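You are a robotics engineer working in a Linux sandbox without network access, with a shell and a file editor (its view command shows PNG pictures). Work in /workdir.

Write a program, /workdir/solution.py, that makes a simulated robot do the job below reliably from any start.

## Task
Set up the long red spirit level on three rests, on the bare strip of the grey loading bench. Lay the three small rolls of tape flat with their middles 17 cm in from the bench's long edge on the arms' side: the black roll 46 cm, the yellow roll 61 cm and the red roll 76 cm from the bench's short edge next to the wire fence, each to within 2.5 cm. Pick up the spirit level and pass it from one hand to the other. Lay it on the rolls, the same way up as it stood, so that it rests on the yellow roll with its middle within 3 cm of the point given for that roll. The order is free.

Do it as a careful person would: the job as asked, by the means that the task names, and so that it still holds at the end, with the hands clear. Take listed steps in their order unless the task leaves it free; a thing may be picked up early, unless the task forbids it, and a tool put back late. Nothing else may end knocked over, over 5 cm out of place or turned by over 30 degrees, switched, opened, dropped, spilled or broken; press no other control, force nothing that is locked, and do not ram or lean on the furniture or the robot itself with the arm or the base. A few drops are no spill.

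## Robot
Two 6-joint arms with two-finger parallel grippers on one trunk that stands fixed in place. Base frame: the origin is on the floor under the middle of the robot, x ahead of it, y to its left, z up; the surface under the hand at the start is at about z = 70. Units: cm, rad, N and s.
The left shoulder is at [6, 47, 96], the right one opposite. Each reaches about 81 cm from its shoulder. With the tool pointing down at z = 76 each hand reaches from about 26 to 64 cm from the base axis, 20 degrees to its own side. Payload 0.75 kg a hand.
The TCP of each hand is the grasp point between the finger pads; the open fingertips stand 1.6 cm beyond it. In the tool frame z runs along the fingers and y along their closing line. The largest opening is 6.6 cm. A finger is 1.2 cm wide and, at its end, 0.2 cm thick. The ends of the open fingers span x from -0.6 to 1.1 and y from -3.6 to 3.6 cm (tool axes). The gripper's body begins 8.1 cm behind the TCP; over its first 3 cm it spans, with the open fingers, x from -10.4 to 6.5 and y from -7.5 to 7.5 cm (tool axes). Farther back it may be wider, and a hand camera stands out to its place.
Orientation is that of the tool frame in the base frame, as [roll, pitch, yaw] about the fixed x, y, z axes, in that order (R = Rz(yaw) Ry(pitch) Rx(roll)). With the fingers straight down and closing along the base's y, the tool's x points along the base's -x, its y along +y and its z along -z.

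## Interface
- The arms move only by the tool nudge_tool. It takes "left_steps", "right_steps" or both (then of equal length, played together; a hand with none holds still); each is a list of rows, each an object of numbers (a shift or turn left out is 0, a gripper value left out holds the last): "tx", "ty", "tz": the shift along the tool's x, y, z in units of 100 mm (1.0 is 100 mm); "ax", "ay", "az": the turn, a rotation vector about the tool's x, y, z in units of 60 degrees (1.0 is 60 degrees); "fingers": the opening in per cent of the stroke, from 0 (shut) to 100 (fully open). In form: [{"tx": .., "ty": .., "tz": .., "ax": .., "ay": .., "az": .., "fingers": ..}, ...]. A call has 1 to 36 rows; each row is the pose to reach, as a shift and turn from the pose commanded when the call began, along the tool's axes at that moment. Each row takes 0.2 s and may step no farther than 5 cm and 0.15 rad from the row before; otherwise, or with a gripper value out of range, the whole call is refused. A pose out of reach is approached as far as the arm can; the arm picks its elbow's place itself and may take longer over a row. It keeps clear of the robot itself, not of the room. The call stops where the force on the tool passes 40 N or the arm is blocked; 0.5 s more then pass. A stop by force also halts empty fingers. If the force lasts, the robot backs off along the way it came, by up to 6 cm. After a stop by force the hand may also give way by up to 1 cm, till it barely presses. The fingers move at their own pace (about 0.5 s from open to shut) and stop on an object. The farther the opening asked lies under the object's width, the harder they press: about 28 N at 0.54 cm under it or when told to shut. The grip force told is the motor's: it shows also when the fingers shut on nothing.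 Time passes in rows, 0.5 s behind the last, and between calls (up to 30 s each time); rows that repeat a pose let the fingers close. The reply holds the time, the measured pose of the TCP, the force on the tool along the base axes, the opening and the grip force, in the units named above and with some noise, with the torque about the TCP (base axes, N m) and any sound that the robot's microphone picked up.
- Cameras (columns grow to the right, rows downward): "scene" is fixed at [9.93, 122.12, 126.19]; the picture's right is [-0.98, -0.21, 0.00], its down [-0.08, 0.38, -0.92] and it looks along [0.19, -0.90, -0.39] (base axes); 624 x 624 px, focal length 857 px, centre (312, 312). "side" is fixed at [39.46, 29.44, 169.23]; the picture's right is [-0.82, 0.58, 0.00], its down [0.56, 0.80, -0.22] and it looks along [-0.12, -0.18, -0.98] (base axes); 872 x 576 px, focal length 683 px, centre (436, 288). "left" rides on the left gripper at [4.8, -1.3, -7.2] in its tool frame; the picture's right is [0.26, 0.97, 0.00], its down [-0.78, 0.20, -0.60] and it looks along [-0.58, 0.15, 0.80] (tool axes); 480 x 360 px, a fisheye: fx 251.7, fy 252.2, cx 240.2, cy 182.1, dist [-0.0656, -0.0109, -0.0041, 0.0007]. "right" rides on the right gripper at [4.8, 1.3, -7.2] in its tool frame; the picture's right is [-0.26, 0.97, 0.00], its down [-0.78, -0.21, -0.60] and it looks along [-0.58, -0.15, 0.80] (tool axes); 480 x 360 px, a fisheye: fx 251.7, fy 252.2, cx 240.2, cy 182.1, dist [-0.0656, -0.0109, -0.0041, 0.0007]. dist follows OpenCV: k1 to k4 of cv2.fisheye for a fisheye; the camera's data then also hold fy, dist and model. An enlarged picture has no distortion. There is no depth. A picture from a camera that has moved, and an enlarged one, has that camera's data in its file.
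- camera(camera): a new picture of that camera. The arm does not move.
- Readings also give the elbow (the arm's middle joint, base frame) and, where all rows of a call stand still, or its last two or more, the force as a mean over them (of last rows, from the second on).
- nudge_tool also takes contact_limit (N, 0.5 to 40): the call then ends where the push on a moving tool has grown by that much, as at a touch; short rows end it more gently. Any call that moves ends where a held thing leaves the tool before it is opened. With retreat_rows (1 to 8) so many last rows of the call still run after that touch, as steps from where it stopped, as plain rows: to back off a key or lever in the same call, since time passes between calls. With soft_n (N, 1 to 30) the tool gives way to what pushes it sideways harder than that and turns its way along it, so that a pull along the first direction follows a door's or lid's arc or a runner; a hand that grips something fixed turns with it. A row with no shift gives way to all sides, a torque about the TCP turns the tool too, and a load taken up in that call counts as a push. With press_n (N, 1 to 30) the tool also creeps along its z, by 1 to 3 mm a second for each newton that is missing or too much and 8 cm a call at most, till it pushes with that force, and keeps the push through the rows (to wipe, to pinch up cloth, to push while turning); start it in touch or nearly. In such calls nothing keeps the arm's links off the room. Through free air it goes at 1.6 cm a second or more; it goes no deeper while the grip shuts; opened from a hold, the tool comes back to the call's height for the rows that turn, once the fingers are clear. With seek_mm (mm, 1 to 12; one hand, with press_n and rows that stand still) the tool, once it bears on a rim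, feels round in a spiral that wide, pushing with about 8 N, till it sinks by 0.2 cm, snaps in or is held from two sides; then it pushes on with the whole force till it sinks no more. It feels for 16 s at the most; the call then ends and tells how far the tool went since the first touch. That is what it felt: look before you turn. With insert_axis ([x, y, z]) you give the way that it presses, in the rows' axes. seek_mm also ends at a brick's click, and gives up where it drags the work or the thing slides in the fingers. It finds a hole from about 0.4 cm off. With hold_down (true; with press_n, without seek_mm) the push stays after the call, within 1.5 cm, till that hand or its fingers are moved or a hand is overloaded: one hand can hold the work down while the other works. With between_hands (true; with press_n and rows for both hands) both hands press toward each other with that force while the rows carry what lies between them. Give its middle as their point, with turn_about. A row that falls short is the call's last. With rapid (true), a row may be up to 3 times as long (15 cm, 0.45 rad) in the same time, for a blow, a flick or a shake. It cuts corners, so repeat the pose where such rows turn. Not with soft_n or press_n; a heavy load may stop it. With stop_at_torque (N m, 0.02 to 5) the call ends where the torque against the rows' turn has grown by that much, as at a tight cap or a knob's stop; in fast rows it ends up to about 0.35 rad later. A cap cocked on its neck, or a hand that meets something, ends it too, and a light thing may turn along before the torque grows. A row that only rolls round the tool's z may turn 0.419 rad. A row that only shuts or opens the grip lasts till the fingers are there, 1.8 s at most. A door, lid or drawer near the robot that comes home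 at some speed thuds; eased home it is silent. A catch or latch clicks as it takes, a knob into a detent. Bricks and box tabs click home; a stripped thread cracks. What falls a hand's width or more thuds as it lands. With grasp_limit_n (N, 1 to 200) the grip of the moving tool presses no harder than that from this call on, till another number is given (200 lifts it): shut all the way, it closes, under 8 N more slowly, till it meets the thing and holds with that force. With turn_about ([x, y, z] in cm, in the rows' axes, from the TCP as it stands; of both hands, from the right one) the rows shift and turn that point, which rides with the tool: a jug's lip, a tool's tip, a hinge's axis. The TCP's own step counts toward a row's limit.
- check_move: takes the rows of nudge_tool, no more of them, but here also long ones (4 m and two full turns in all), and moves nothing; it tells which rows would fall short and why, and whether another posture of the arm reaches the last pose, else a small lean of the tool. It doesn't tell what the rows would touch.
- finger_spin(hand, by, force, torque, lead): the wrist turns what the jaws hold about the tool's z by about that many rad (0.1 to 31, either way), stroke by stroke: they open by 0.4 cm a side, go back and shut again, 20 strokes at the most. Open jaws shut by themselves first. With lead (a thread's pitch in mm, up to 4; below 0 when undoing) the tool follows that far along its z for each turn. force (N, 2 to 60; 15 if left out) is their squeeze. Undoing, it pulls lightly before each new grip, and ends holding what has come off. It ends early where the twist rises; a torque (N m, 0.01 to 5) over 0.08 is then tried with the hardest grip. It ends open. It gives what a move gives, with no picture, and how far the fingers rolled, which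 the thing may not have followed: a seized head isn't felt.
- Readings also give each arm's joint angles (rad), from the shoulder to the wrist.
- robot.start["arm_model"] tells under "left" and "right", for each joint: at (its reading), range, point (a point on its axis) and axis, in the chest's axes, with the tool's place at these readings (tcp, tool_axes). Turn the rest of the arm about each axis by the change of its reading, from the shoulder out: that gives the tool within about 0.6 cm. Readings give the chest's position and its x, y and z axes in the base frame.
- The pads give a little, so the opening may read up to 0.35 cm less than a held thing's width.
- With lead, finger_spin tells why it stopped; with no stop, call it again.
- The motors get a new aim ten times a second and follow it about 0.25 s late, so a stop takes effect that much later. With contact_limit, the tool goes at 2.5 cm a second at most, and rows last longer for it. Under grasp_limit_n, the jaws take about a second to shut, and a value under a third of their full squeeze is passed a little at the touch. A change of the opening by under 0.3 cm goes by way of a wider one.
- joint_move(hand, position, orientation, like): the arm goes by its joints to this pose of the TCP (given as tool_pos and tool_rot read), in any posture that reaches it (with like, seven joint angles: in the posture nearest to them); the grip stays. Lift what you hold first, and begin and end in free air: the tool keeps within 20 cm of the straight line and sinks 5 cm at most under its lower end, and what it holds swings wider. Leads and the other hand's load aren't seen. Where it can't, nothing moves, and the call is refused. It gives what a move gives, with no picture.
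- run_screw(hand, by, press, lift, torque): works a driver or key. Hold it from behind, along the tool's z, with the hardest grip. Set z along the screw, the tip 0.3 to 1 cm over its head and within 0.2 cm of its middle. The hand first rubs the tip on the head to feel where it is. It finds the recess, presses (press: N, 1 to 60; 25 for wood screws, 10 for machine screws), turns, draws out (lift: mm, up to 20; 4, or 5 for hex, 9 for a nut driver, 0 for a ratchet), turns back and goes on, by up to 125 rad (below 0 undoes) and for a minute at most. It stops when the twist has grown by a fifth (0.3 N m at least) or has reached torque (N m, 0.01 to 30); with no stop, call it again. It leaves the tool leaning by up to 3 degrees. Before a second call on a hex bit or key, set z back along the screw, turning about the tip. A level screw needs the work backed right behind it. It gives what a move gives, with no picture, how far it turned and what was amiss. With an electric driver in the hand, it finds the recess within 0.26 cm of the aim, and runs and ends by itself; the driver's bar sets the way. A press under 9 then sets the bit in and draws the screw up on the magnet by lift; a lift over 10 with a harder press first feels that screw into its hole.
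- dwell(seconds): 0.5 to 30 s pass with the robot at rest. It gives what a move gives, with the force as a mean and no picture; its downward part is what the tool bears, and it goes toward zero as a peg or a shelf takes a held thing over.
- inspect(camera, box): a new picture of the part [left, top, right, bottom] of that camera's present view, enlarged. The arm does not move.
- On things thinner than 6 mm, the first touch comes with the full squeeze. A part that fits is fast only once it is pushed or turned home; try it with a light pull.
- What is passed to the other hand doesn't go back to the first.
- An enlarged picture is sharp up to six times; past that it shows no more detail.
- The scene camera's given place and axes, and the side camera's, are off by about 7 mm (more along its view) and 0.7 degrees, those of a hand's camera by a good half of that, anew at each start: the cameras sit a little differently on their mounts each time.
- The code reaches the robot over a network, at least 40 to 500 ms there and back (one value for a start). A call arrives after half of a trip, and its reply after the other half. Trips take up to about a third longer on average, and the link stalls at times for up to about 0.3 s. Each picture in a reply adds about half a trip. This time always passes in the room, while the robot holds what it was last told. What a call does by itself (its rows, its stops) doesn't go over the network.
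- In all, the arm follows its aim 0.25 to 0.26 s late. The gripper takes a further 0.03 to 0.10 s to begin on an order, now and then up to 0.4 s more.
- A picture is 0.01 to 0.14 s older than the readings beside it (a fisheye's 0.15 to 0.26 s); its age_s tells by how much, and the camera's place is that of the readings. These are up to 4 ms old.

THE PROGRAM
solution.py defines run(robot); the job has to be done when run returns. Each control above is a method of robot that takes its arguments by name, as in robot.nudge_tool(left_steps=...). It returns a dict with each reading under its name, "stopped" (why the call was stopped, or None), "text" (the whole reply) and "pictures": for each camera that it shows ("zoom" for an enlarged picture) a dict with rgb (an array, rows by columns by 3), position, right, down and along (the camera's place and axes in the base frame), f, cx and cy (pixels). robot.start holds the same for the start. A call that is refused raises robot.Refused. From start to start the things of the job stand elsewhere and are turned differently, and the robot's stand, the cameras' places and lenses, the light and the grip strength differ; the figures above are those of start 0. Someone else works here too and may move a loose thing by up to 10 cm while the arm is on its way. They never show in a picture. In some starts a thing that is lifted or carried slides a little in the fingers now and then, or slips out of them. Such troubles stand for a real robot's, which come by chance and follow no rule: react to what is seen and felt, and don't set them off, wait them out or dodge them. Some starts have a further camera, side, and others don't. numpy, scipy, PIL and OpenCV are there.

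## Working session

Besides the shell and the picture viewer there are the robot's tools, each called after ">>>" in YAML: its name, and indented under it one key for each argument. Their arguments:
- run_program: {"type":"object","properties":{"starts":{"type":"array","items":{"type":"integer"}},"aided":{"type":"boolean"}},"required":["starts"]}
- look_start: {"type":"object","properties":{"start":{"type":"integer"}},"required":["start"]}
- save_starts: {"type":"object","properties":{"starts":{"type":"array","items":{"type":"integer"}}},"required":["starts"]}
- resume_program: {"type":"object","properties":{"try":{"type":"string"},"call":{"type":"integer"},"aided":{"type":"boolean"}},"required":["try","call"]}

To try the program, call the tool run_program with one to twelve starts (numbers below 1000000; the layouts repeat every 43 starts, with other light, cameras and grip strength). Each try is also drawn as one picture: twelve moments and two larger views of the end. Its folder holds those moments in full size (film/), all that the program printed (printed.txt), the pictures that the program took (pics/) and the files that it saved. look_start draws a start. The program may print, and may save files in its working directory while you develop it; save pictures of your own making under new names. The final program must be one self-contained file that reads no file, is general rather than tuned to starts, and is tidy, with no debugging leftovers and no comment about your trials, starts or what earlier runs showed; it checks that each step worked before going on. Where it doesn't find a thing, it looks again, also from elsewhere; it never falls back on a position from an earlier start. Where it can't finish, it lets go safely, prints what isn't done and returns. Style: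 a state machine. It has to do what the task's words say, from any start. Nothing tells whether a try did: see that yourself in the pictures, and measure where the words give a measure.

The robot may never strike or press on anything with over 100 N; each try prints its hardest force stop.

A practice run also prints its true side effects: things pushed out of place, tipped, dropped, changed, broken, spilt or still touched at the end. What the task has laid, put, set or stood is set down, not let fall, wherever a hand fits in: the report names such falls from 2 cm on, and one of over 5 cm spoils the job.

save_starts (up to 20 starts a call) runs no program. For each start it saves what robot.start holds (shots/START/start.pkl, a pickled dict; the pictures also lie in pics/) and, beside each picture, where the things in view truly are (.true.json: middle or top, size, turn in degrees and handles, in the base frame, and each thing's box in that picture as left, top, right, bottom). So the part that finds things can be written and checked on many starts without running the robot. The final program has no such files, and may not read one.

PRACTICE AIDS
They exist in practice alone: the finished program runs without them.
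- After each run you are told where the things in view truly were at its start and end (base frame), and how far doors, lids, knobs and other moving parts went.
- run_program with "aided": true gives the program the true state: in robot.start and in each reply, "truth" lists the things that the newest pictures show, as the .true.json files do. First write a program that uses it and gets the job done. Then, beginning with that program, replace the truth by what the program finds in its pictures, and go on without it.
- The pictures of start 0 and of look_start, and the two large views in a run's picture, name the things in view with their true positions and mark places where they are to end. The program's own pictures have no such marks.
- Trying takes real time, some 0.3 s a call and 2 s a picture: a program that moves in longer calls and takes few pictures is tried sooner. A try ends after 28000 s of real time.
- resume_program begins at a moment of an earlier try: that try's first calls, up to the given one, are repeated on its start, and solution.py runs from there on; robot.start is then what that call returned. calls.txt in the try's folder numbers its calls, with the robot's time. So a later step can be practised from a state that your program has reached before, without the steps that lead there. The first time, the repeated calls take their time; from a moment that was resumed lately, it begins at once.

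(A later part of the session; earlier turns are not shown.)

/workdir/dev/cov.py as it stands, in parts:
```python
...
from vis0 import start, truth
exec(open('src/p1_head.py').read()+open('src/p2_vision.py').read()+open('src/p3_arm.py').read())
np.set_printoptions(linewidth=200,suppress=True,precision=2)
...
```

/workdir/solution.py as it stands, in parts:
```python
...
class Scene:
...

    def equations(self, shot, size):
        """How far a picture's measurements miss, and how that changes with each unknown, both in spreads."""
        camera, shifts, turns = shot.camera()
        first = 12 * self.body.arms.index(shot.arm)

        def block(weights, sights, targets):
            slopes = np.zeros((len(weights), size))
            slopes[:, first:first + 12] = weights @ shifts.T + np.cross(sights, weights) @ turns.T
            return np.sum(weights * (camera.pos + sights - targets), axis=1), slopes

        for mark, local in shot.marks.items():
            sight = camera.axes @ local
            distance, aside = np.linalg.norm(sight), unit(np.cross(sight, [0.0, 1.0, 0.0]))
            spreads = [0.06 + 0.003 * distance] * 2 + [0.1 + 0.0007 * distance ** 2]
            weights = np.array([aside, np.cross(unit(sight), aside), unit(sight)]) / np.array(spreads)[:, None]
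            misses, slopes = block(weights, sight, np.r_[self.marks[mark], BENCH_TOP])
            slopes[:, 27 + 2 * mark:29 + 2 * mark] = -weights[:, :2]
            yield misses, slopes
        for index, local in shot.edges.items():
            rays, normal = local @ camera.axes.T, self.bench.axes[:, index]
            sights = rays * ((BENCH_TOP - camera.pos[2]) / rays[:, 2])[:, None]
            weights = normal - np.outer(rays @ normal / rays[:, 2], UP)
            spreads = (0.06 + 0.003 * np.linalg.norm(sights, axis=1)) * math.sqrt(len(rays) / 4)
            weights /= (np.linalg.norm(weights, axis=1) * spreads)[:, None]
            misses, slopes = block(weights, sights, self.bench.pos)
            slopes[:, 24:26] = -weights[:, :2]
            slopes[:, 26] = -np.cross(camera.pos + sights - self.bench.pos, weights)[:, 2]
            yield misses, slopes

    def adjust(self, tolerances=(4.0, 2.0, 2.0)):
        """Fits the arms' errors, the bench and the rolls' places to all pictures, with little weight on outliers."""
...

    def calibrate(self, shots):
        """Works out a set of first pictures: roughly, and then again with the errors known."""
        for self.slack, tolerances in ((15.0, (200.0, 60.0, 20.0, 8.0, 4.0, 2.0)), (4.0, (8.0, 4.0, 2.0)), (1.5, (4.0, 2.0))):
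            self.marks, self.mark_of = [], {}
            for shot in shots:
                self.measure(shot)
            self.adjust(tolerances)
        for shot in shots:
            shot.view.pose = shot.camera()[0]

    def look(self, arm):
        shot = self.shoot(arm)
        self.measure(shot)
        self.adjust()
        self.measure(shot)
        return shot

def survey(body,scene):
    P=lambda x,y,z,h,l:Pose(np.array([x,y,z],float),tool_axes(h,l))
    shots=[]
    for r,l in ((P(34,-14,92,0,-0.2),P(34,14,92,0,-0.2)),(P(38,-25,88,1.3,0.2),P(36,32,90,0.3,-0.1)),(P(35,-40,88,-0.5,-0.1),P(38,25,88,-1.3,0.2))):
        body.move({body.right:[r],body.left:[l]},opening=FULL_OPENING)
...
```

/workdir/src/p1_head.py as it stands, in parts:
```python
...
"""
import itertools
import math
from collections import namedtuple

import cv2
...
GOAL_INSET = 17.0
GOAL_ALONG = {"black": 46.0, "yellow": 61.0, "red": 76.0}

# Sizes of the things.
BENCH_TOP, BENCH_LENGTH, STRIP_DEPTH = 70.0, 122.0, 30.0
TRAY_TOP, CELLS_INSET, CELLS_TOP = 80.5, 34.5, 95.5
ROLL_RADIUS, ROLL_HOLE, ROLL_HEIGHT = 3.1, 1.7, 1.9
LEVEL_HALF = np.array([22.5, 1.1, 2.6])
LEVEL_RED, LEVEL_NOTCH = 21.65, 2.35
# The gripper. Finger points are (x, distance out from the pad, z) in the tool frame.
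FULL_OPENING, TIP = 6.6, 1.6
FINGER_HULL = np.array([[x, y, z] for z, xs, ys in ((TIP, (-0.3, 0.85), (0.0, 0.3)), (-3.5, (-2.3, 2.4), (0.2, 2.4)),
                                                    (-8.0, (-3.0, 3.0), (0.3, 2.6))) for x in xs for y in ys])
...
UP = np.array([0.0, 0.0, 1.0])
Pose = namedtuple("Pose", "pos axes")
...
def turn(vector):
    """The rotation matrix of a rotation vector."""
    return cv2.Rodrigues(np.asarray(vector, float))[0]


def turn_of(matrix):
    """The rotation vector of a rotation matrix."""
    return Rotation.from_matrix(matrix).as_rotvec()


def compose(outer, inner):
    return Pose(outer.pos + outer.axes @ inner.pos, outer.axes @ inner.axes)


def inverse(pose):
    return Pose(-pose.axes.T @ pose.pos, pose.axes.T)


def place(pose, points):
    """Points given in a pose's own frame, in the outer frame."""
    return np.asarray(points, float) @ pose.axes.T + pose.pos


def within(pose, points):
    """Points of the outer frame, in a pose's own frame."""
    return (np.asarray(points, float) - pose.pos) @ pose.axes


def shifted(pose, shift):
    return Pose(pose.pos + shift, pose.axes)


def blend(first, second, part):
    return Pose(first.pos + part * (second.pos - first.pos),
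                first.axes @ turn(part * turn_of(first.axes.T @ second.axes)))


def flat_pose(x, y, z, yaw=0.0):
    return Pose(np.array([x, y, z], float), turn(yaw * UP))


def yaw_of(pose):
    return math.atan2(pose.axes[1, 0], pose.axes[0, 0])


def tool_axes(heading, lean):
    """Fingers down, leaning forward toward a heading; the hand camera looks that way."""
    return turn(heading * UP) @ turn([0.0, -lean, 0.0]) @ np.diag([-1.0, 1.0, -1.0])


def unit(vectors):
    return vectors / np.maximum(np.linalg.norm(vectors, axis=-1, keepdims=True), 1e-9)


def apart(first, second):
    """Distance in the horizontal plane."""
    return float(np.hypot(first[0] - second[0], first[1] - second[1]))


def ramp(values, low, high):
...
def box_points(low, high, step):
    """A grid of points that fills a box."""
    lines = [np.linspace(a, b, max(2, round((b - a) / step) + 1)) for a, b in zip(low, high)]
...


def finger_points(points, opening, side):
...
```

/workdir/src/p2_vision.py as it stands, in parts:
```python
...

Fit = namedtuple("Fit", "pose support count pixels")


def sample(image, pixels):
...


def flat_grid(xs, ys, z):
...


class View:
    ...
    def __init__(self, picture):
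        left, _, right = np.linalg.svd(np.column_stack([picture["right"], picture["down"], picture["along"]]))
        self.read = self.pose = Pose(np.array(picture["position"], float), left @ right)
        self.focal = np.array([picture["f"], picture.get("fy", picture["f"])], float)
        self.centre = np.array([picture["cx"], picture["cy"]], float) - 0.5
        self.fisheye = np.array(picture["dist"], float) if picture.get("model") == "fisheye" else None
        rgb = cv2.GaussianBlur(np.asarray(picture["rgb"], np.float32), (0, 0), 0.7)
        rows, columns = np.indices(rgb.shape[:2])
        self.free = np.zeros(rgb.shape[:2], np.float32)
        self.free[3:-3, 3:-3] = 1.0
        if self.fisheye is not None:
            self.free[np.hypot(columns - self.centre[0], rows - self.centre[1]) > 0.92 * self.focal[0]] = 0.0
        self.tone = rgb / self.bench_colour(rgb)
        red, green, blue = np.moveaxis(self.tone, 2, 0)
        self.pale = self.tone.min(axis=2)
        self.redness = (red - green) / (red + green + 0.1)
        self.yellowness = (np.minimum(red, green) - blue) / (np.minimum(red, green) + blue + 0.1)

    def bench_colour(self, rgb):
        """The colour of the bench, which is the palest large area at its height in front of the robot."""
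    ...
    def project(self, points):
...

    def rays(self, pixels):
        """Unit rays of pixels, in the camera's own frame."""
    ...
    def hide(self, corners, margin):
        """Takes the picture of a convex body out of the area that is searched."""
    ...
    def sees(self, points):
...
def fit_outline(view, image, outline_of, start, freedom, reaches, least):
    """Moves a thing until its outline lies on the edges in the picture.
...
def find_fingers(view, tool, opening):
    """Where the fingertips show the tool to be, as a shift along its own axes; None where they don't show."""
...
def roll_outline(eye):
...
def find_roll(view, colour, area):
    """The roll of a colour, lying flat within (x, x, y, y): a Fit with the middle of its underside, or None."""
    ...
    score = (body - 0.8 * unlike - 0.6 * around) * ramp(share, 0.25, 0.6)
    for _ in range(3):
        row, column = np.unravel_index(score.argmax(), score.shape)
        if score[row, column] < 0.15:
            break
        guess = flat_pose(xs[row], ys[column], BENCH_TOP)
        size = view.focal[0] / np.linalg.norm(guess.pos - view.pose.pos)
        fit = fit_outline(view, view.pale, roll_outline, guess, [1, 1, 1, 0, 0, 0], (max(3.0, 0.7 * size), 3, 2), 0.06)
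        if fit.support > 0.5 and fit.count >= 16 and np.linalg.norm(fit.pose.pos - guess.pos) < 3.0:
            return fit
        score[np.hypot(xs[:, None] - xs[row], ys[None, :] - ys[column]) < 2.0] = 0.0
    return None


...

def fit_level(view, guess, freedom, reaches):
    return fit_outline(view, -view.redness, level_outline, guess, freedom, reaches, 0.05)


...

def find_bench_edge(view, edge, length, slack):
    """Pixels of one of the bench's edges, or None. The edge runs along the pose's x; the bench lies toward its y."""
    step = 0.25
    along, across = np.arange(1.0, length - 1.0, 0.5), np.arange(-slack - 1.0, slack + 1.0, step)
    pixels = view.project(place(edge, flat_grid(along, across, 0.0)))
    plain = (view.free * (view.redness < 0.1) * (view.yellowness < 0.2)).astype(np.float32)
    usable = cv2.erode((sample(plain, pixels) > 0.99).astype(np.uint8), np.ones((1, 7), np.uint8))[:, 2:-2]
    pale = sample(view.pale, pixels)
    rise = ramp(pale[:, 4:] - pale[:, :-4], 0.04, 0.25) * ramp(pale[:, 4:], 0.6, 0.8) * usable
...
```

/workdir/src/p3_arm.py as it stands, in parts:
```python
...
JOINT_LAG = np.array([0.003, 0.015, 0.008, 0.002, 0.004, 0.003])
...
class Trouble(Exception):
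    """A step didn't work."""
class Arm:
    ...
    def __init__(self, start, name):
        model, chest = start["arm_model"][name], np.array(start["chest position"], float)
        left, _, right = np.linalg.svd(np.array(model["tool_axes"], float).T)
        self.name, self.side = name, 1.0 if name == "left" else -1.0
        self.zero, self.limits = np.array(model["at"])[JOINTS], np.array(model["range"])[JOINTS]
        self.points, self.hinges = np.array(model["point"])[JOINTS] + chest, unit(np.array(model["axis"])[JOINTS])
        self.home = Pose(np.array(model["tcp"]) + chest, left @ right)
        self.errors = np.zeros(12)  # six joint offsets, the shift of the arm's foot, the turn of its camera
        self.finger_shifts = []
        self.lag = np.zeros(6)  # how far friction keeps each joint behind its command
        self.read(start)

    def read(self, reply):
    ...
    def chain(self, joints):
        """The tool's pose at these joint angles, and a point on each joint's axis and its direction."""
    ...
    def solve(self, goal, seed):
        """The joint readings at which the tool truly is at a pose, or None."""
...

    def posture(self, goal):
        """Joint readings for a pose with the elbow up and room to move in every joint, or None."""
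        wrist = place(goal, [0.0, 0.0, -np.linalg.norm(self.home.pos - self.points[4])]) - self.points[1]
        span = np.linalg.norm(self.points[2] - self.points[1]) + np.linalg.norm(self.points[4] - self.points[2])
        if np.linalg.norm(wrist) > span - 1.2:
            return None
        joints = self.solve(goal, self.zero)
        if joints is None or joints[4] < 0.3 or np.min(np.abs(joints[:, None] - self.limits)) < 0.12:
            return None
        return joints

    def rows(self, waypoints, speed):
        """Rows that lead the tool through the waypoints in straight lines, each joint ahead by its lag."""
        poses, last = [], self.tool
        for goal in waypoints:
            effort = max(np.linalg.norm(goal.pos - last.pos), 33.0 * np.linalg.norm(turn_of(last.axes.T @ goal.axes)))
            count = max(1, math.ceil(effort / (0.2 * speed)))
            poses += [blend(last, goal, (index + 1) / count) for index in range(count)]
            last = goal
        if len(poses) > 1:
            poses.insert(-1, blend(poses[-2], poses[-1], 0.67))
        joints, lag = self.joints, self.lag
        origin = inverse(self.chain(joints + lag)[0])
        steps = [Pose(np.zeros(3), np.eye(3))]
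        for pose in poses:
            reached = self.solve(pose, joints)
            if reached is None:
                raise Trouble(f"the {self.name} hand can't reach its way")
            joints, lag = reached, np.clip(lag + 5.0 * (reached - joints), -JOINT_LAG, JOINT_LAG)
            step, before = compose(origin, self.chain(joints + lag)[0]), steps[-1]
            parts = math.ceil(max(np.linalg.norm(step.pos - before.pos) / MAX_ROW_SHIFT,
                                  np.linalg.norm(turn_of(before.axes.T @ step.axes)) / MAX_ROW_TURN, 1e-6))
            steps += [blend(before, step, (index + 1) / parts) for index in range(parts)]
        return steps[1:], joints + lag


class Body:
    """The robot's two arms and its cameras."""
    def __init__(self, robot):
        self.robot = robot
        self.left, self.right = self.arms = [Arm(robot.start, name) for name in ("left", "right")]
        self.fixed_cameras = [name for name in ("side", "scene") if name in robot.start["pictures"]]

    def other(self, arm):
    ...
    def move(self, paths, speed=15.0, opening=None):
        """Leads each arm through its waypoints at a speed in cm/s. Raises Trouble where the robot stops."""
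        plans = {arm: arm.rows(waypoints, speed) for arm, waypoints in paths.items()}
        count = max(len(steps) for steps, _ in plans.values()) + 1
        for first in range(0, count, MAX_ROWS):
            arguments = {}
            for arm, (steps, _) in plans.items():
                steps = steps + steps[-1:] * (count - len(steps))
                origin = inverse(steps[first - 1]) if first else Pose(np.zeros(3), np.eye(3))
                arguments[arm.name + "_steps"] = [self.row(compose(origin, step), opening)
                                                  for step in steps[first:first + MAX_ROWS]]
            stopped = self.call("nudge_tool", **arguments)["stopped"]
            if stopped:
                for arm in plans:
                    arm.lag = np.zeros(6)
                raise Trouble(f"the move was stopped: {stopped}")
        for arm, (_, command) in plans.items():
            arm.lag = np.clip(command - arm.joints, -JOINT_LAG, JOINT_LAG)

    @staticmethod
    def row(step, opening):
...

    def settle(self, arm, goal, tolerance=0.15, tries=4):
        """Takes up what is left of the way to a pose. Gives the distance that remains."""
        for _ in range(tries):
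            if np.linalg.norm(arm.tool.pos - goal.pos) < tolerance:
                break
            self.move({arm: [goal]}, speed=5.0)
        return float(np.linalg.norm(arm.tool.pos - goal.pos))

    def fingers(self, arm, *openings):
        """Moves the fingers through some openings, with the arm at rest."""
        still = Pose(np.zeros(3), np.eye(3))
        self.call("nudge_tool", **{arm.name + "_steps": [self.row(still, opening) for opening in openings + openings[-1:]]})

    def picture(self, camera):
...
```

```bash
cd /workdir && cp -r src src_v0 && python3 - <<'E'
import re
# ---- p1
s=open('src/p1_head.py').read()
s=s.replace('''import itertools
import math
from collections import namedtuple
''','''import enum
import itertools
import math
from collections import namedtuple
''')
s=s.replace('''GOAL_ALONG = {"black": 46.0, "yellow": 61.0, "red": 76.0}
''','''GOAL_ALONG = {"black": 46.0, "yellow": 61.0, "red": 76.0}
ROLLS, LEVEL = tuple(GOAL_ALONG), "level"
''')
s=s.replace('''TRAY_TOP, CELLS_INSET, CELLS_TOP = 80.5, 34.5, 95.5
''','''TRAY_TOP, CELLS_INSET, CELLS_TOP = 80.0, 34.5, 95.5
PLATE_FRONT, PLATE_TOP = 16.5, 83.0
''')
s=s.replace('''FULL_OPENING, TIP = 6.6, 1.6
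''','''FULL_OPENING, TIP, WRIST = 6.6, 1.6, -20.0
HAND_BOXES = (([-3.0, -7.5, -11.0], [3.0, 7.5, -8.1]),  # the fingers' rail
              ([-11.5, -2.6, -15.0], [-3.0, 2.6, -8.8]),  # the bracket on its front
              ([3.0, -2.6, -9.5], [6.8, 2.6, -6.2]),  # the camera
              ([-3.5, -3.5, -23.0], [3.5, 3.5, -11.0]))  # the wrist
''')
s=s.replace('''def blend(first''','''def backed(tool, distance):
    return shifted(tool, -distance * tool.axes[:, 2])


def blend(first''')
s=s.replace('''def yaw_of(pose):
    return math.atan2(pose.axes[1, 0], pose.axes[0, 0])
''','''def yaw_of(pose):
    return math.atan2(pose.axes[1, 0], pose.axes[0, 0])


def tipped(pose, angle):
    """A pose turned about its own x."""
    return Pose(pose.pos, pose.axes @ turn([angle, 0.0, 0.0]))


def tip_of(pose):
    """How far a pose is turned about its own x, to the nearest quarter turn."""
    return round(math.atan2(pose.axes[2, 1], pose.axes[2, 2]) / (math.pi / 2)) * math.pi / 2


def effort(first, second):
    """The length of the way between two poses, with a turn counted like a shift."""
    return max(np.linalg.norm(second.pos - first.pos), 30.0 * np.linalg.norm(turn_of(first.axes.T @ second.axes)))
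''')
open('src/p1_head.py','w').write(s)

# ---- p2
s=open('src/p2_vision.py').read()
a=s.index('def fit_level('); b=s.index('def find_bench_edge(')
s=s[:a]+'''def centre_level(view, guess, near):
    """Slides the level along its axis to where its ends and its vial show, else to a point. Gives a score too."""
    step = 0.3
    run = np.arange(-110.0, 110.0, step)
    body, vial = (place(guess, run[:, None] * [1.0, 0.0, 0.0] + height * UP) for height in (2.1, 1.4))
    red = np.sign(sample(view.redness, view.project(body)) - 0.22) * view.sees(body)
    green = (sample(view.yellowness * (view.redness < 0.02), view.project(vial)) > 0.3) * view.sees(vial)
    reach = np.abs(np.arange(-90, 91)) * step
    score = (np.convolve(red, (reach > LEVEL_NOTCH) * np.sign(LEVEL_RED - reach), "same")
             + 5.0 * np.convolve(green, np.maximum(1.0 - (reach / 3.0) ** 2, 0.0), "same")
             - 0.6 * np.abs(run - within(guess, near)[0]))
    return score.max(), shifted(guess, run[score.argmax()] * guess.axes[:, 0])


def fit_level(view, guess, freedom):
    """The level near a pose: a Fit, or None."""
    fit = fit_outline(view, -view.redness, level_outline, guess, freedom, (20, 10, 5), 0.05)
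    fit = fit_outline(view, -view.redness, level_outline, centre_level(view, fit.pose, guess.pos)[1], freedom, (8, 4, 2), 0.05)
    return fit if fit.support > 0.55 and fit.count >= 25 else None


def find_level(view, area, near, base, lying):
    """The level on a surface at the height base, standing or else lying on a side: a Fit, or None."""
    step = 0.3
    height, width = 2 * LEVEL_HALF[[1, 2] if lying else [2, 1]]
    xs, ys = np.arange(area[0], area[1], step), np.arange(area[2], area[3], step)
    red = ((view.redness > 0.22) * view.free).astype(np.float32)
    solid = np.logical_and.reduce([sample(red, view.project(flat_grid(xs, ys, base + part * height))) > 0.5
                                   for part in (0.1, 0.5, 0.9)])
    cells = flat_grid(xs, ys, base)[solid][:, :2]
    if len(cells) * step ** 2 < 6 * width:
        return None
    bands = []
    for yaw in np.radians(np.arange(0.0, 180.0, 1.0)):
        across = cells @ [-math.sin(yaw), math.cos(yaw)]
        counts = np.convolve(np.bincount(((across - across.min()) / step).astype(int)), np.ones(round(width / step)))
        bands.append((counts.max(), yaw, across.min() + (counts.argmax() + 1) * step - width / 2))
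    _, yaw, across = max(bands)
    line = flat_pose(-across * math.sin(yaw), across * math.cos(yaw), base + height / 2, yaw)
    tips = (-math.pi / 2, math.pi / 2) if lying else (0.0,)
    _, guess = max((centre_level(view, tipped(line, tip), near) for tip in tips), key=lambda option: option[0])
    return fit_level(view, guess, [1.0, 0.03, 1.5, 0.0, 0.1, 0.002] if lying else [1.0, 1.5, 0.03, 0.0, 0.002, 0.1])


'''+s[b:]
s=s.replace('''        self.tone = rgb / self.bench_colour(rgb)''','''        self.tone = rgb / self.bench_colour(rgb)''')
s=s.replace('''        if fit.support > 0.5 and fit.count >= 16 and np.linalg.norm(fit.pose.pos - guess.pos) < 3.0:''','''        if fit.support > ROLL_SUPPORT[colour] and fit.count >= 16 and np.linalg.norm(fit.pose.pos - guess.pos) < 3.0:''')
s=s.replace('''Fit = namedtuple("Fit", "pose support count pixels")
''','''Fit = namedtuple("Fit", "pose support count pixels")
ROLL_SUPPORT = {"black": 0.68, "yellow": 0.62, "red": 0.5}
''')
open('src/p2_vision.py','w').write(s)

# ---- p3
s=open('src/p3_arm.py').read()
s=s.replace('''        self.lag = np.zeros(6)  # how far friction keeps each joint behind its command
''','''        self.lag = np.zeros(6)  # how far friction keeps each joint behind its command
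        self.strain = np.zeros(6)  # what a load or a touch has added to that
''')
a=s.index('    def posture('); b=s.index('        joints = self.solve(goal, self.zero)')
s=s[:a]+'''    def spare_reach(self, goal):
        """How much farther the arm could stretch from a pose."""
        span = np.linalg.norm(self.points[2] - self.points[1]) + np.linalg.norm(self.points[4] - self.points[2])
        return span - np.linalg.norm(place(goal, WRIST * UP) - self.points[1]) - 1.2

    def posture(self, goal):
        """Joint readings for a pose with the elbow up and room to move in every joint, or None."""
        if self.spare_reach(goal) < 0.0:
            return None
'''+s[b:]
s=s.replace('''            effort = max(np.linalg.norm(goal.pos - last.pos), 33.0 * np.linalg.norm(turn_of(last.axes.T @ goal.axes)))
            count = max(1, math.ceil(effort / (0.2 * speed)))
''','''            count = max(1, math.ceil(effort(last, goal) / (0.2 * speed)))
''')
s=s.replace('''                    arm.lag = np.zeros(6)
''','''                    arm.lag, arm.strain = np.zeros(6), np.zeros(6)
''')
s=s.replace('''            arm.lag = np.clip(command - arm.joints, -JOINT_LAG, JOINT_LAG)
''','''            arm.lag = np.clip(command - arm.joints, -JOINT_LAG, JOINT_LAG)
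            arm.strain = arm.strain + command - arm.joints - arm.lag
''')
a=s.index('    def settle('); b=s.index('    def fingers(')
s=s[:a]+'''    def settle(self, arm, goal, tolerance):
        """Takes up what is left of the way to a pose, without pressing hard. Gives the distance that remains."""
        misses = [np.linalg.norm(arm.tool.pos - goal.pos)]
        while misses[-1] > tolerance and len(misses) < 5 and sum(misses[1:]) < 1.2:
            self.move({arm: [goal]}, speed=5.0)
            misses.append(np.linalg.norm(arm.tool.pos - goal.pos))
        return misses[-1]

    def relax(self, arm):
        """Stops an arm pressing on what it touches."""
        arm.lag, arm.strain = arm.lag + arm.strain, np.zeros(6)
        self.move({arm: [arm.tool]})

'''+s[b:]
s=s.replace('''        self.fixed_cameras = [name for name in ("side", "scene") if name in robot.start["pictures"]]
''','')
open('src/p3_arm.py','w').write(s)
E
cat > src/p4_scene.py <<'E'


# ---------------------------------------------------------------- what the pictures show

ERROR_SPREAD = np.array([0.03, 0.02, 0.02, 0.07, 0.05, 0.07, 0.4, 0.4, 0.5, 0.007, 0.007, 0.007])
LEVEL_CORNERS = box_points(-LEVEL_HALF, LEVEL_HALF, 100.0)
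CLOTH_GRID = flat_grid(np.arange(20.0, 70.0, 0.7), np.arange(-70.0, 70.0, 0.7), BENCH_TOP + ROLL_HEIGHT).reshape(-1, 3)


class Shot:
    """A picture from a hand camera, and what was measured in it."""

    def __init__(self, arm, view):
        self.arm, self.view, self.joints = arm, view, arm.joints
        self.mount = compose(inverse(arm.chain(arm.joints)[0]), view.read)
        self.unhidden = view.free
        self.marks = {}  # number of a roll's resting place: the vector from the camera to it
        self.edges = {}  # 0 for the bench's long edge, 1 for its short one: rays along it
        self.level = None

    def camera(self):
        return self.arm.camera(self.joints, self.mount)

    def on_bench(self, local):
        """Where a line of sight meets the bench."""
        camera = self.camera()[0]
        sight = camera.axes @ local
        return (camera.pos + sight * (BENCH_TOP - camera.pos[2]) / sight[2])[:2]


class Scene:
    """The bench and the things on it. Each new picture also refines the errors of the arms' readings."""

    def __init__(self, body):
        self.body = body
        self.bench = flat_pose(30.0, -BENCH_LENGTH / 2, BENCH_TOP)  # its corner at the fence; a first guess
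        self.slack = 15.0  # how far from that its edges are looked for
        self.shots = []
        self.marks = []  # places where a roll has been seen at rest
        self.mark_of = {}
        self.level = None
        self.level_rests = [(BENCH_TOP, False)]  # the ways it may rest: (height of its underside, on a side)
        self.last_known = {}  # thing: its pose when track of it was lost
        self.cloth = np.zeros(len(CLOTH_GRID), bool)

    def pose(self, thing):
        """Where a thing is, or None."""
        if thing == LEVEL:
            return self.level
        return flat_pose(*self.marks[self.mark_of[thing]], BENCH_TOP) if thing in self.mark_of else None

    def pose_in(self, shot, thing):
        """Where one picture alone puts a thing, or None."""
        if thing == LEVEL:
            return shot.level
        local = shot.marks.get(self.mark_of.get(thing))
        return None if local is None else flat_pose(*shot.on_bench(local), BENCH_TOP)

    def goal(self, thing):
        if thing == LEVEL:
            return compose(self.goal("yellow"), flat_pose(0.0, 0.0, ROLL_HEIGHT + LEVEL_HALF[2], math.pi / 2))
        return compose(self.bench, flat_pose(GOAL_INSET, GOAL_ALONG[thing], 0.0))

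    def forget(self, thing, near):
        """A thing has to be seen anew; it is expected near a pose."""
        self.last_known[thing] = near
        self.mark_of.pop(thing, None)
        if thing == LEVEL:
            self.level = None

    def rolls_under(self, level):
        poses = {colour: self.pose(colour) or self.last_known.get(colour) for colour in ROLLS}
        return [colour for colour, pose in poses.items() if pose is not None
                and np.all(np.abs(within(tipped(level, -tip_of(level)), pose.pos)[:2]) < [LEVEL_HALF[0], ROLL_RADIUS - 0.6])]

    def area(self):
        corners = place(self.bench, [[x, y, 0] for x in (0, STRIP_DEPTH) for y in (0, BENCH_LENGTH)])
        low, high = corners.min(axis=0) - self.slack, corners.max(axis=0) + self.slack
        return low[0], high[0], low[1], high[1]

    def shoot(self, arm):
        """Takes a picture with a hand's camera, and leaves the fingers of both hands out of it."""
        view = self.body.picture(arm.name)
        shot = Shot(arm, view)
        shift = find_fingers(view, arm.chain(arm.joints)[0], arm.opening) if arm.opening > FULL_OPENING - 0.3 else None
        if shift is not None:
            arm.finger_shifts.append(shift)
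        view.pose = shot.camera()[0]
        for hand, side in itertools.product(self.body.arms, (-1, 1)):
            corners = place(hand.tool, finger_points(FINGER_HULL, hand.opening, side))
            if hand is arm or within(view.pose, corners)[:, 2].min() > 3.0:
                view.hide(corners, 4 if arm.finger_shifts else 14)
        return shot

    def measure(self, shot):
        """Finds the level, the bench's edges, the rolls and the cloth in a picture."""
        view = shot.view
        view.pose, view.free = shot.camera()[0], shot.unhidden.copy()
        shot.marks, shot.edges = {}, {}
        self.measure_level(shot)
        if self.level is not None:
            view.hide(place(self.level, LEVEL_CORNERS), 2)
        edges = ((compose(self.bench, flat_pose(0, BENCH_LENGTH, 0, -math.pi / 2)), BENCH_LENGTH), (self.bench, STRIP_DEPTH))
        for index, (edge, length) in enumerate(edges):
            pixels = find_bench_edge(view, edge, length, self.slack)
            if pixels is not None:
                shot.edges[index] = view.rays(pixels)
        for colour in ROLLS:
            self.measure_roll(shot, colour)
        seen = view.sees(CLOTH_GRID) & (np.linalg.norm(CLOTH_GRID - view.pose.pos, axis=1) < 35.0)
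        self.cloth[seen] = sample(view.yellowness, view.project(CLOTH_GRID))[seen] > 0.4
        if self.pose("yellow"):
            self.cloth[np.linalg.norm(CLOTH_GRID - self.pose("yellow").pos, axis=1) < 2 * ROLL_RADIUS] = False
        if shot not in self.shots:
            self.shots.append(shot)

    def measure_level(self, shot):
        known = self.level or self.last_known.get(LEVEL) or self.goal(LEVEL)
        options = []
        for base, lying in self.level_rests:
            fit = find_level(shot.view, self.area(), known.pos, base, lying)
            if fit and (len(self.level_rests) == 1 or bool(self.rolls_under(fit.pose)) == (base > BENCH_TOP)):
                as_before = abs(fit.pose.pos[2] - known.pos[2]) < 0.7 and tip_of(fit.pose) == tip_of(known)
                options.append((fit.support + 0.15 * as_before, fit))
        fit = max(options, key=lambda option: option[0])[1] if options else None
        shot.level = fit.pose if fit else None
        if fit and (self.level is None or fit.count >= 40 or (fit.support > 0.8 and effort(fit.pose, known) > 2.5)):
            self.level = fit.pose

    def measure_roll(self, shot, colour):
        view, known = shot.view, self.pose(colour)
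        fit = find_roll(view, colour, self.area())
        if fit is None:
            if known and np.linalg.norm(known.pos - view.pose.pos) < 30.0 and view.sees(place(known, ROLL_POINTS)).all():
                self.forget(colour, known)
            return
        local = within(view.pose, fit.pose.pos)
        distance, spot = np.linalg.norm(local), shot.on_bench(local)
        if distance < 50.0:
            if known is None or apart(known.pos, spot) > 0.015 * distance + 0.35 * self.slack:
                self.mark_of[colour] = len(self.marks)
                self.marks.append(spot)
            shot.marks[self.mark_of[colour]] = local

E
python3 - <<'E'
s=open('/workdir/src_v0/p4_scene.py').read()
t=s[s.index('    def equations('):s.index('    def calibrate(')]
t+='''    def calibrate(self, shots):
        """Works out a set of first pictures: roughly, and then again with the errors known."""
        for self.slack, tolerances in ((15.0, (200.0, 60.0, 20.0, 8.0, 4.0, 2.0)), (4.0, (8.0, 4.0, 2.0)), (1.5, (4.0, 2.0))):
            self.marks, self.mark_of = [], {}
            for shot in shots:
                self.measure(shot)
            self.adjust(tolerances)

    def look(self, arm):
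        shot = self.shoot(arm)
        self.measure(shot)
        self.adjust()
        return shot

    def follow_level(self, arm, guess):
        """Where a hand's camera shows the level while it is held."""
        fit = fit_level(self.shoot(arm).view, guess, [1.0, 0.4, 0.7, 0.0, 0.1, 0.03])
        if fit is None:
            raise Trouble(f"the {arm.name} hand's camera doesn't show the level where it is held")
        return fit.pose
'''
open('/workdir/src/p4_scene.py','a').write(t)
s=open('/workdir/src/p4_scene.py').read()
s=s.replace('''CLOTH_GRID =''','''ROLL_POINTS = roll_outline(np.zeros(3))[0, ::3] * [1.0, 1.0, 0.0]
CLOTH_GRID =''',1)
open('/workdir/src/p4_scene.py','w').write(s)
E
cat > src/p5_plan.py <<'E'


# ---------------------------------------------------------------- planning

HOVER = 8.0  # how far back from a grip the hand stops to look
PINCH_OPENING, CLASP_OPENING = 3.6, 5.2
CLASP_OFFSET, CLASP_LEAN = 5.6, 0.5
PASS_HEIGHT = 4.5
ROOMY, TIGHT = 1.6, 0.4  # distances from other things: all that is wanted, and the least that will do
HAND_POINTS = np.vstack([box_points(low, high, 2.5) for low, high in HAND_BOXES])
FINGER_POINTS = np.vstack([*np.linspace(FINGER_HULL[:4], FINGER_HULL[4:8], 6), *np.linspace(FINGER_HULL[4:8], FINGER_HULL[8:], 4)])
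LEVEL_POINTS = box_points(-LEVEL_HALF, LEVEL_HALF, 2.0)

# A thing's way in one hand, from one pose to another. The grip is the tool's pose in the thing's frame.
Move = namedtuple("Move", "thing arm grip start goal")


def hand_points(opening):
    return np.vstack([HAND_POINTS, finger_points(FINGER_POINTS, opening, -1), finger_points(FINGER_POINTS, opening, 1)])


def outside(*excesses):
    """The least distance of some points from a body, given how far they lie beyond each of its faces."""
    excess = np.array(excesses)
    return float(np.min(np.linalg.norm(np.maximum(excess, 0.0), axis=0) + np.minimum(excess.max(axis=0), 0.0)))


def pinch(side, lean):
    """A grip on a roll's wall, with one finger in the hole."""
    axes = tool_axes(0.0, lean)
    return Pose(1.6 * UP - axes @ [0.25, side * 2.3, TIP - 1.0 / math.cos(lean)], axes)


def clasp(arm, tip=0.0, offset=CLASP_OFFSET):
    """A grip on the level from above, on the hand's own side of the middle and leaning away from it."""
    axes = tool_axes(math.pi / 2 * (1.0 + arm.side), CLASP_LEAN)
    fingertips = np.array([arm.side * offset, 0.0, -0.45 if tip else 0.0])
    return compose(tipped(flat_pose(0.0, 0.0, 0.0), -tip), Pose(fingertips - axes @ [0.3, 0.0, TIP], axes))


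def opening_for(thing, pose):
    """How far the fingers open to go round a thing."""
    return PINCH_OPENING if thing != LEVEL else FULL_OPENING if tip_of(pose) else CLASP_OPENING


def glide(first, last):
    """Poses up to the last one, on which the wrist goes straight and the hand never turns through its back."""
    ends = first, last
    headings = [math.atan2(-pose.axes[0, 1], pose.axes[1, 1]) for pose in ends]
    wrists = [Pose(place(pose, WRIST * UP), turn(-heading * UP) @ pose.axes) for pose, heading in zip(ends, headings)]
    count = math.ceil(max(effort(first, last), 30.0 * abs(headings[1] - headings[0]), 0.1) / 3.5)
    poses = []
    for part in np.arange(1, count + 1) / count:
        wrist = blend(*wrists, part)
        axes = turn(np.interp(part, (0, 1), headings) * UP) @ wrist.axes
        height = np.interp(part, (0, 1), (first.pos[2], last.pos[2]))
        poses.append(Pose(np.r_[(wrist.pos - WRIST * axes[:, 2])[:2], height], axes))
    return poses


class Planner:
    """Chooses grips and ways that the arms can reach and that keep clear of everything else."""

    def __init__(self, body, scene):
        self.body, self.scene = body, scene

    def gap(self, points, without=()):
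        """The least distance of some points from the furniture and the things, some of these left out."""
        inset, height = within(self.scene.bench, points)[:, 0], points[:, 2]
        gaps = [outside(STRIP_DEPTH - inset, height - TRAY_TOP), outside(CELLS_INSET - inset, height - CELLS_TOP),
                outside(points[:, 0] - PLATE_FRONT, height - PLATE_TOP)]
        for thing in ROLLS + (LEVEL,):
            pose = None if thing in without else self.scene.pose(thing) or self.scene.last_known.get(thing)
            if pose and thing == LEVEL:
                gaps.append(outside(*(np.abs(within(pose, points)) - LEVEL_HALF).T))
            elif pose:
                gaps.append(outside(np.hypot(*(points - pose.pos).T[:2]) - ROLL_RADIUS, height - BENCH_TOP - ROLL_HEIGHT))
        return min(gaps)

    def merit(self, arm, tool, opening, without):
        """How well a pose suits taking or leaving a thing, with the way to it; minus infinity if not at all."""
        spare = arm.spare_reach(tool)
        if spare < 0.0:
            return -math.inf
        hand = hand_points(opening)
        gap = self.gap(np.vstack([place(tool, hand), place(backed(tool, HOVER / 2), hand),
                                  place(backed(tool, HOVER), hand_points(FULL_OPENING))]), without)
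        cloth = np.hypot(*(CLOTH_GRID[self.scene.cloth] - tool.pos).T[:2]).min(initial=3.5)
        return 2.0 * min(gap, ROOMY) + 0.2 * min(spare, 3.0) + 0.8 * cloth if gap > TIGHT else -math.inf

    def pick_merit(self, move):
        return self.merit(move.arm, compose(move.start, move.grip), opening_for(move.thing, move.start), (move.thing,))

    def best_turn(self, arm, grip, spot, without):
        """The best way round a roll for a grip on it: its merit, and the roll's frame turned that way."""
        outward = math.atan2(*(spot - arm.points[1])[1::-1])
        options = []
        for swing in np.arange(-1.6, 1.7, 0.2):
            frame = flat_pose(*spot, outward + swing)
            options.append((self.merit(arm, compose(frame, grip), PINCH_OPENING, without) - 0.3 * swing ** 2, frame))
        for merit, frame in sorted(options, key=lambda option: -option[0])[:4]:
            tool = compose(frame, grip)
            if merit > -math.inf and arm.posture(tool) is not None and arm.posture(backed(tool, HOVER)) is not None:
                return merit, frame
        return -math.inf, None

    def roll_move(self, colour, goal, without=()):
        """The best move that takes a roll to a pose, and its merit; the move is None if there is none."""
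        best, without = (-math.inf, None), (colour, *without)
        if self.gap(place(goal, ROLL_POINTS), without) < 2 * TIGHT:
            return best
        for arm, side, lean in itertools.product(self.body.arms, (-1, 1), (0.1, 0.25, 0.35, 0.45, 0.55)):
            grip = pinch(side, lean)
            taking, start = self.best_turn(arm, grip, self.scene.pose(colour).pos, without)
            leaving, end = self.best_turn(arm, grip, goal.pos, without) if start else (-math.inf, None)
            merit = taking + leaving - 6.0 * lean ** 2
            if merit > best[0]:
                best = merit, Move(colour, arm, grip, start, end)
        return best

    def staging_move(self, colour):
        """A move that brings a roll off another's place, or nearer to its own for the other hand; or None."""
        now, goal = self.scene.pose(colour), self.scene.goal(colour)
        others = [self.scene.goal(other).pos for other in ROLLS if other != colour]

        def in_the_way(pose):
            return min(apart(pose.pos, other) for other in others) < 3 * ROLL_RADIUS

        limit = math.inf if in_the_way(now) else apart(now.pos, goal.pos) - 2.0
        shifts = sorted(itertools.product((-9.0, -6.0, -3.0, 0.0), np.arange(-24.0, 25.0, 3.0)), key=np.linalg.norm)
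        for shift in shifts:
            spot = compose(goal, flat_pose(*shift, 0.0))
            if 0.0 < np.linalg.norm(shift) < limit and not in_the_way(spot):
                move = self.roll_move(colour, spot)[1]
                if move:
                    return move
        return None

    def suits(self, arm, level, grip):
        tool = compose(level, grip)
        return (self.merit(arm, tool, CLASP_OPENING, (LEVEL,)) > -math.inf
                and all(arm.posture(backed(tool, distance)) is not None for distance in (0.0, HOVER)))

    def level_move(self, arms, goals):
        """The first move that takes the level to one of some poses in one of some hands, or None."""
        start = self.scene.level
        for goal, arm in itertools.product(goals, arms):
            grip = clasp(arm, tip_of(start))
            if self.suits(arm, start, grip) and self.suits(arm, goal, grip):
                return Move(LEVEL, arm, grip, start, goal)
        return None

    def passing_move(self, givers):
        """A move that holds the level out over the free front of the bench, for the other hand; or None.

        A level on its side is held out half upright, so that the other hand can take it by its top.
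        """
        middle = within(self.scene.bench, np.zeros(3))[1]
        for giver in givers:
            taker = self.body.other(giver)
            meetings = [tipped(compose(self.scene.bench, flat_pose(inset, middle, PASS_HEIGHT + LEVEL_HALF[2], math.pi / 2)),
                               tip_of(self.scene.level) / 2) for inset in (7.5, 10.0, 13.0)]
            move = self.level_move([giver], [pose for pose in meetings if self.suits(taker, pose, clasp(taker))])
            if move and self.suits(taker, self.scene.goal(LEVEL), clasp(taker)):
                return move
        return None

    def clearing_move(self, arms):
        """A move that puts the level out of the rolls' way at the front of the bench, or None."""
        tip = tip_of(self.scene.level)
        spots = [tipped(compose(self.scene.bench, flat_pose(inset, GOAL_ALONG["yellow"] + shift, LEVEL_HALF[1 if tip else 2],
                                                            math.pi / 2)), tip)
                 for inset in (6.0, 4.0) for shift in (0.0, -6.0, 6.0, -12.0, 12.0, -18.0, 18.0)]
        gaps = [min(self.gap(place(spot, LEVEL_POINTS), (LEVEL,)), 4.0) for spot in spots]
        return self.level_move(arms, [spots[index] for index in np.argsort(np.negative(gaps), kind="stable")
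                                      if gaps[index] > ROOMY and effort(spots[index], self.scene.level) > 2.0])

    def taking_grip(self, taker, level):
        """A grip on the level that is held out, far enough from the hand that holds it."""
        giver = self.body.other(taker)
        holding = place(giver.tool, hand_points(CLASP_OPENING))
        for offset in CLASP_OFFSET + np.arange(0.0, 3.1, 0.5):
            grip = clasp(taker, 0.0, offset)
            taking = place(compose(level, grip), hand_points(CLASP_OPENING))
            if np.linalg.norm(taking[:, None] - holding[None], axis=2).min() > ROOMY:
                return grip
        raise Trouble("the hands would be too near each other on the level")

    def route(self, arm, goal, points, lifts, without=()):
        """A short, low way to a pose for points that ride with the tool; it is raised by a lift between its ends."""
        start, best = arm.tool, (math.inf, None)
        for lift, detour in itertools.product(lifts, (0.0, -5.0, 5.0, -10.0, 10.0)):
            cost = lift + 0.2 * abs(detour)
            if cost >= best[0]:
                continue
            height = min(start.pos[2], goal.pos[2]) + lift
            first, last = (shifted(pose, max(height - pose.pos[2], 0.0) * UP) for pose in (start, goal))
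            way = [first] + glide(first, last)
            bulge = np.sin(np.linspace(0.0, math.pi, len(way)))
            way = [shifted(pose, detour * part * self.scene.bench.axes[:, 0]) for pose, part in zip(way, bulge)]
            gaps = np.array([self.gap(place(pose, points), without) for pose in way])
            cost += 4.0 * np.sum(np.maximum(ROOMY - gaps, 0.0) ** 2)
            if cost < best[0] and gaps.min() > min(TIGHT, gaps[0] - 0.1) and min(map(arm.spare_reach, way)) > -0.8:
                best = cost, way
        if best[1] is None:
            raise Trouble(f"the {arm.name} hand has no free way")
        return best[1]

    def lookouts(self, spot):
        """Hands and poses for them from which to look for a thing: round a spot first, then all over the bench."""
        arms = sorted(self.body.arms, key=lambda arm: apart(arm.tool.pos, spot) + apart(arm.points[1], spot))
        near = [(arm, compose(flat_pose(*spot[:2], BENCH_TOP, -arm.side * heading),
                              Pose(np.array([-9.0, 0.0, 16.0]), tool_axes(0.0, 0.1))))
                for heading in (0.7, 1.5, 0.0) for arm in arms]
        wide = [(arm, survey_pose(arm, *values)) for arm in arms for values in SURVEY]
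        return [(arm, pose) for arm, pose in near + wide if arm.side * pose.pos[1] > -8.0
                and self.gap(place(pose, hand_points(FULL_OPENING))) > ROOMY and arm.posture(pose) is not None]
E
cat > src/p6_job.py <<'E'


# ---------------------------------------------------------------- the job

# Poses of a hand, mirrored for the other: ahead, out to its side, height, heading toward the middle, lean.
SURVEY = ((34.0, 14.0, 92.0, 0.0, -0.2), (39.0, 14.0, 92.0, 0.6, 0.25), (39.0, 22.0, 92.0, 1.3, -0.4),
          (28.0, 22.0, 85.0, 0.6, 0.25), (28.0, 42.0, 85.0, 0.6, 0.0), (35.0, 40.0, 88.0, -0.5, -0.1))
PARKED = (30.0, 42.0, 92.0, 0.0, 0.0)
ROLL_TOLERANCE, LEVEL_TOLERANCE = 1.3, 1.8
MAX_CHOICES, MAX_TROUBLES = 40, 12

State = enum.Enum("State", "SURVEY CHOOSE FIND PICK CARRY PASS LAY CHECK RECOVER FINISH END")


def survey_pose(arm, ahead, out, height, heading, lean):
    return Pose(np.array([ahead, arm.side * out, height]), tool_axes(-arm.side * heading, lean))


class Job:
    """The state machine. Each state's method gives the next state; Trouble leads to RECOVER."""

    def __init__(self, robot):
        self.body = Body(robot)
        self.scene = Scene(self.body)
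        self.planner = Planner(self.body, self.scene)
        self.move = None  # the move under way
        self.holding = False  # whether its hand has the thing
        self.giver = None  # the hand that first picked up the level
        self.passed = False
        self.checked = False  # whether everything has been seen anew since the last move
        self.surveys = self.choices = self.troubles = 0

    def run(self):
        states = {State.SURVEY: self.survey, State.CHOOSE: self.choose, State.FIND: self.find, State.PICK: self.pick,
                  State.CARRY: self.carry, State.PASS: self.hand_over, State.LAY: self.lay, State.CHECK: self.check,
                  State.RECOVER: self.recover, State.FINISH: self.finish}
        state = State.SURVEY
        while state is not State.END:
            try:
                state = states[state]()
            except Trouble as trouble:
                print(f"{state.name}: {trouble}")
                self.troubles += 1
                state = State.END if state is State.FINISH or self.troubles > 2 * MAX_TROUBLES else State.RECOVER
        undone = self.undone()
        print("Not done: " + "; ".join(undone) if undone else "Done: the level rests on the three rolls.")

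    # ---- states

    def survey(self):
        """Looks over the bench with both hands, and from a little elsewhere if its edges didn't show."""
        self.surveys += 1
        shots = list(self.scene.shots)
        for values in SURVEY:
            goals = {arm: shifted(survey_pose(arm, *values), (self.surveys - 1) * np.array([0.0, 3.0 * arm.side, 3.0]))
                     for arm in self.body.arms}
            self.body.move({arm: glide(arm.tool, goal) for arm, goal in goals.items()}, 20.0, FULL_OPENING)
            shots += [self.scene.shoot(arm) for arm in self.body.arms]
        self.scene.calibrate(shots)
        return State.CHOOSE

    def choose(self):
        """Decides what to do next from where things are."""
        self.choices += 1
        self.move = None
        if self.choices > MAX_CHOICES or self.troubles > MAX_TROUBLES:
            return State.FINISH
        if not self.bench_known():
            return State.SURVEY if self.surveys < 3 else State.FINISH
        if self.missing():
            return State.FIND
        if not self.undone():
            return State.FINISH if self.checked else State.CHECK
        astray = [colour for colour in ROLLS if not self.in_place(colour)]
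        self.move = self.move_for_rolls(astray) if astray else self.move_for_level()
        if self.move is None:
            print("No hand can make the next move.")
        return State.PICK if self.move else State.FINISH

    def find(self):
        """Looks for a thing from one place after another."""
        thing = self.missing()[0]
        for arm, pose in self.planner.lookouts(self.scene.last_known.get(thing, self.scene.goal(thing)).pos):
            self.bring(arm, pose)
            self.scene.look(arm)
            if self.scene.pose(thing):
                return State.CHOOSE
        return State.FINISH

    def pick(self):
        """Goes to the thing, makes sure that it is still there, and grips it."""
        thing, arm, grip, start, _ = self.move
        merit = self.planner.pick_merit(self.move)
        self.bring(arm, backed(compose(start, grip), HOVER))
        for distance in (3.5, 0.0) if thing == LEVEL else (0.0,):
            seen = self.scene.pose_in(self.scene.look(arm), thing)
            if seen is None:
                self.scene.forget(thing, start)
            else:
                self.move = self.move._replace(start=seen if thing == LEVEL else Pose(seen.pos, start.axes))
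            if (seen is None or effort(start, self.move.start) > 1.5 or self.missing()
                    or self.planner.pick_merit(self.move) < merit - 0.8):
                self.body.move({arm: [backed(compose(start, grip), HOVER)]}, 8.0)
                return State.CHOOSE
            self.approach(arm, backed(compose(self.move.start, grip), distance), opening_for(thing, start))
        self.checked = False
        self.scene.forget(thing, self.move.start)
        self.shut(arm, grip)
        self.holding = True
        if thing == LEVEL:
            self.giver = self.giver or arm
            self.scene.level_rests = list(itertools.product((BENCH_TOP, BENCH_TOP + ROLL_HEIGHT), (False, True)))
        return State.CARRY

    def carry(self):
        """Takes the thing, low over the bench, to the other hand or to just above its place."""
        thing, arm, grip, _, goal = self.move
        self.transport(goal)
        if thing == LEVEL:
            lift = max(self.held_pose().pos[2] - goal.pos[2], 1.5) if self.rests(goal) else 0.0
            self.regard_level()
            self.body.settle(arm, shifted(compose(goal, self.move.grip), lift * UP), 0.5)
        return State.LAY if self.rests(goal) else State.PASS

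    def hand_over(self):
        """The other hand takes the level in the air, and the first lets go once it has."""
        giver = self.move.arm
        taker = self.body.other(giver)
        self.scene.forget(LEVEL, self.held_pose())
        self.travel(taker, backed(compose(self.held_pose(), clasp(taker)), HOVER))
        self.confirm_grip(giver, self.move.grip)
        level = self.scene.follow_level(taker, self.held_pose())
        grip = self.planner.taking_grip(taker, level)
        self.approach(taker, compose(level, grip), CLASP_OPENING)
        self.confirm_grip(giver, self.move.grip)
        self.shut(taker, grip)
        opening = opening_for(LEVEL, self.move.start)
        self.move, self.passed = Move(LEVEL, taker, grip, level, self.scene.goal(LEVEL)), True
        self.let_go(giver, opening)
        self.confirm_grip(taker, grip)
        self.regard_level()
        self.park(giver)
        return State.CARRY

    def lay(self):
        """Sets the thing down, lets go and looks where it is."""
        self.set_down(self.move.goal)
        self.scene.look(self.move.arm)
        return State.CHOOSE

    def check(self):
        """Has everything looked at once more."""
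        for thing in ROLLS + (LEVEL,):
            self.scene.forget(thing, self.scene.pose(thing))
        self.checked = True
        return State.CHOOSE

    def recover(self):
        """Sets down what is still held, and frees the hands."""
        if self.move:
            thing, arm, _, start, goal = self.move
            other = self.body.other(arm)
            if other.tool.pos[2] < BENCH_TOP + 13.0:
                self.let_go(other, CLASP_OPENING)
            if self.holding and arm.opening > 0.8:
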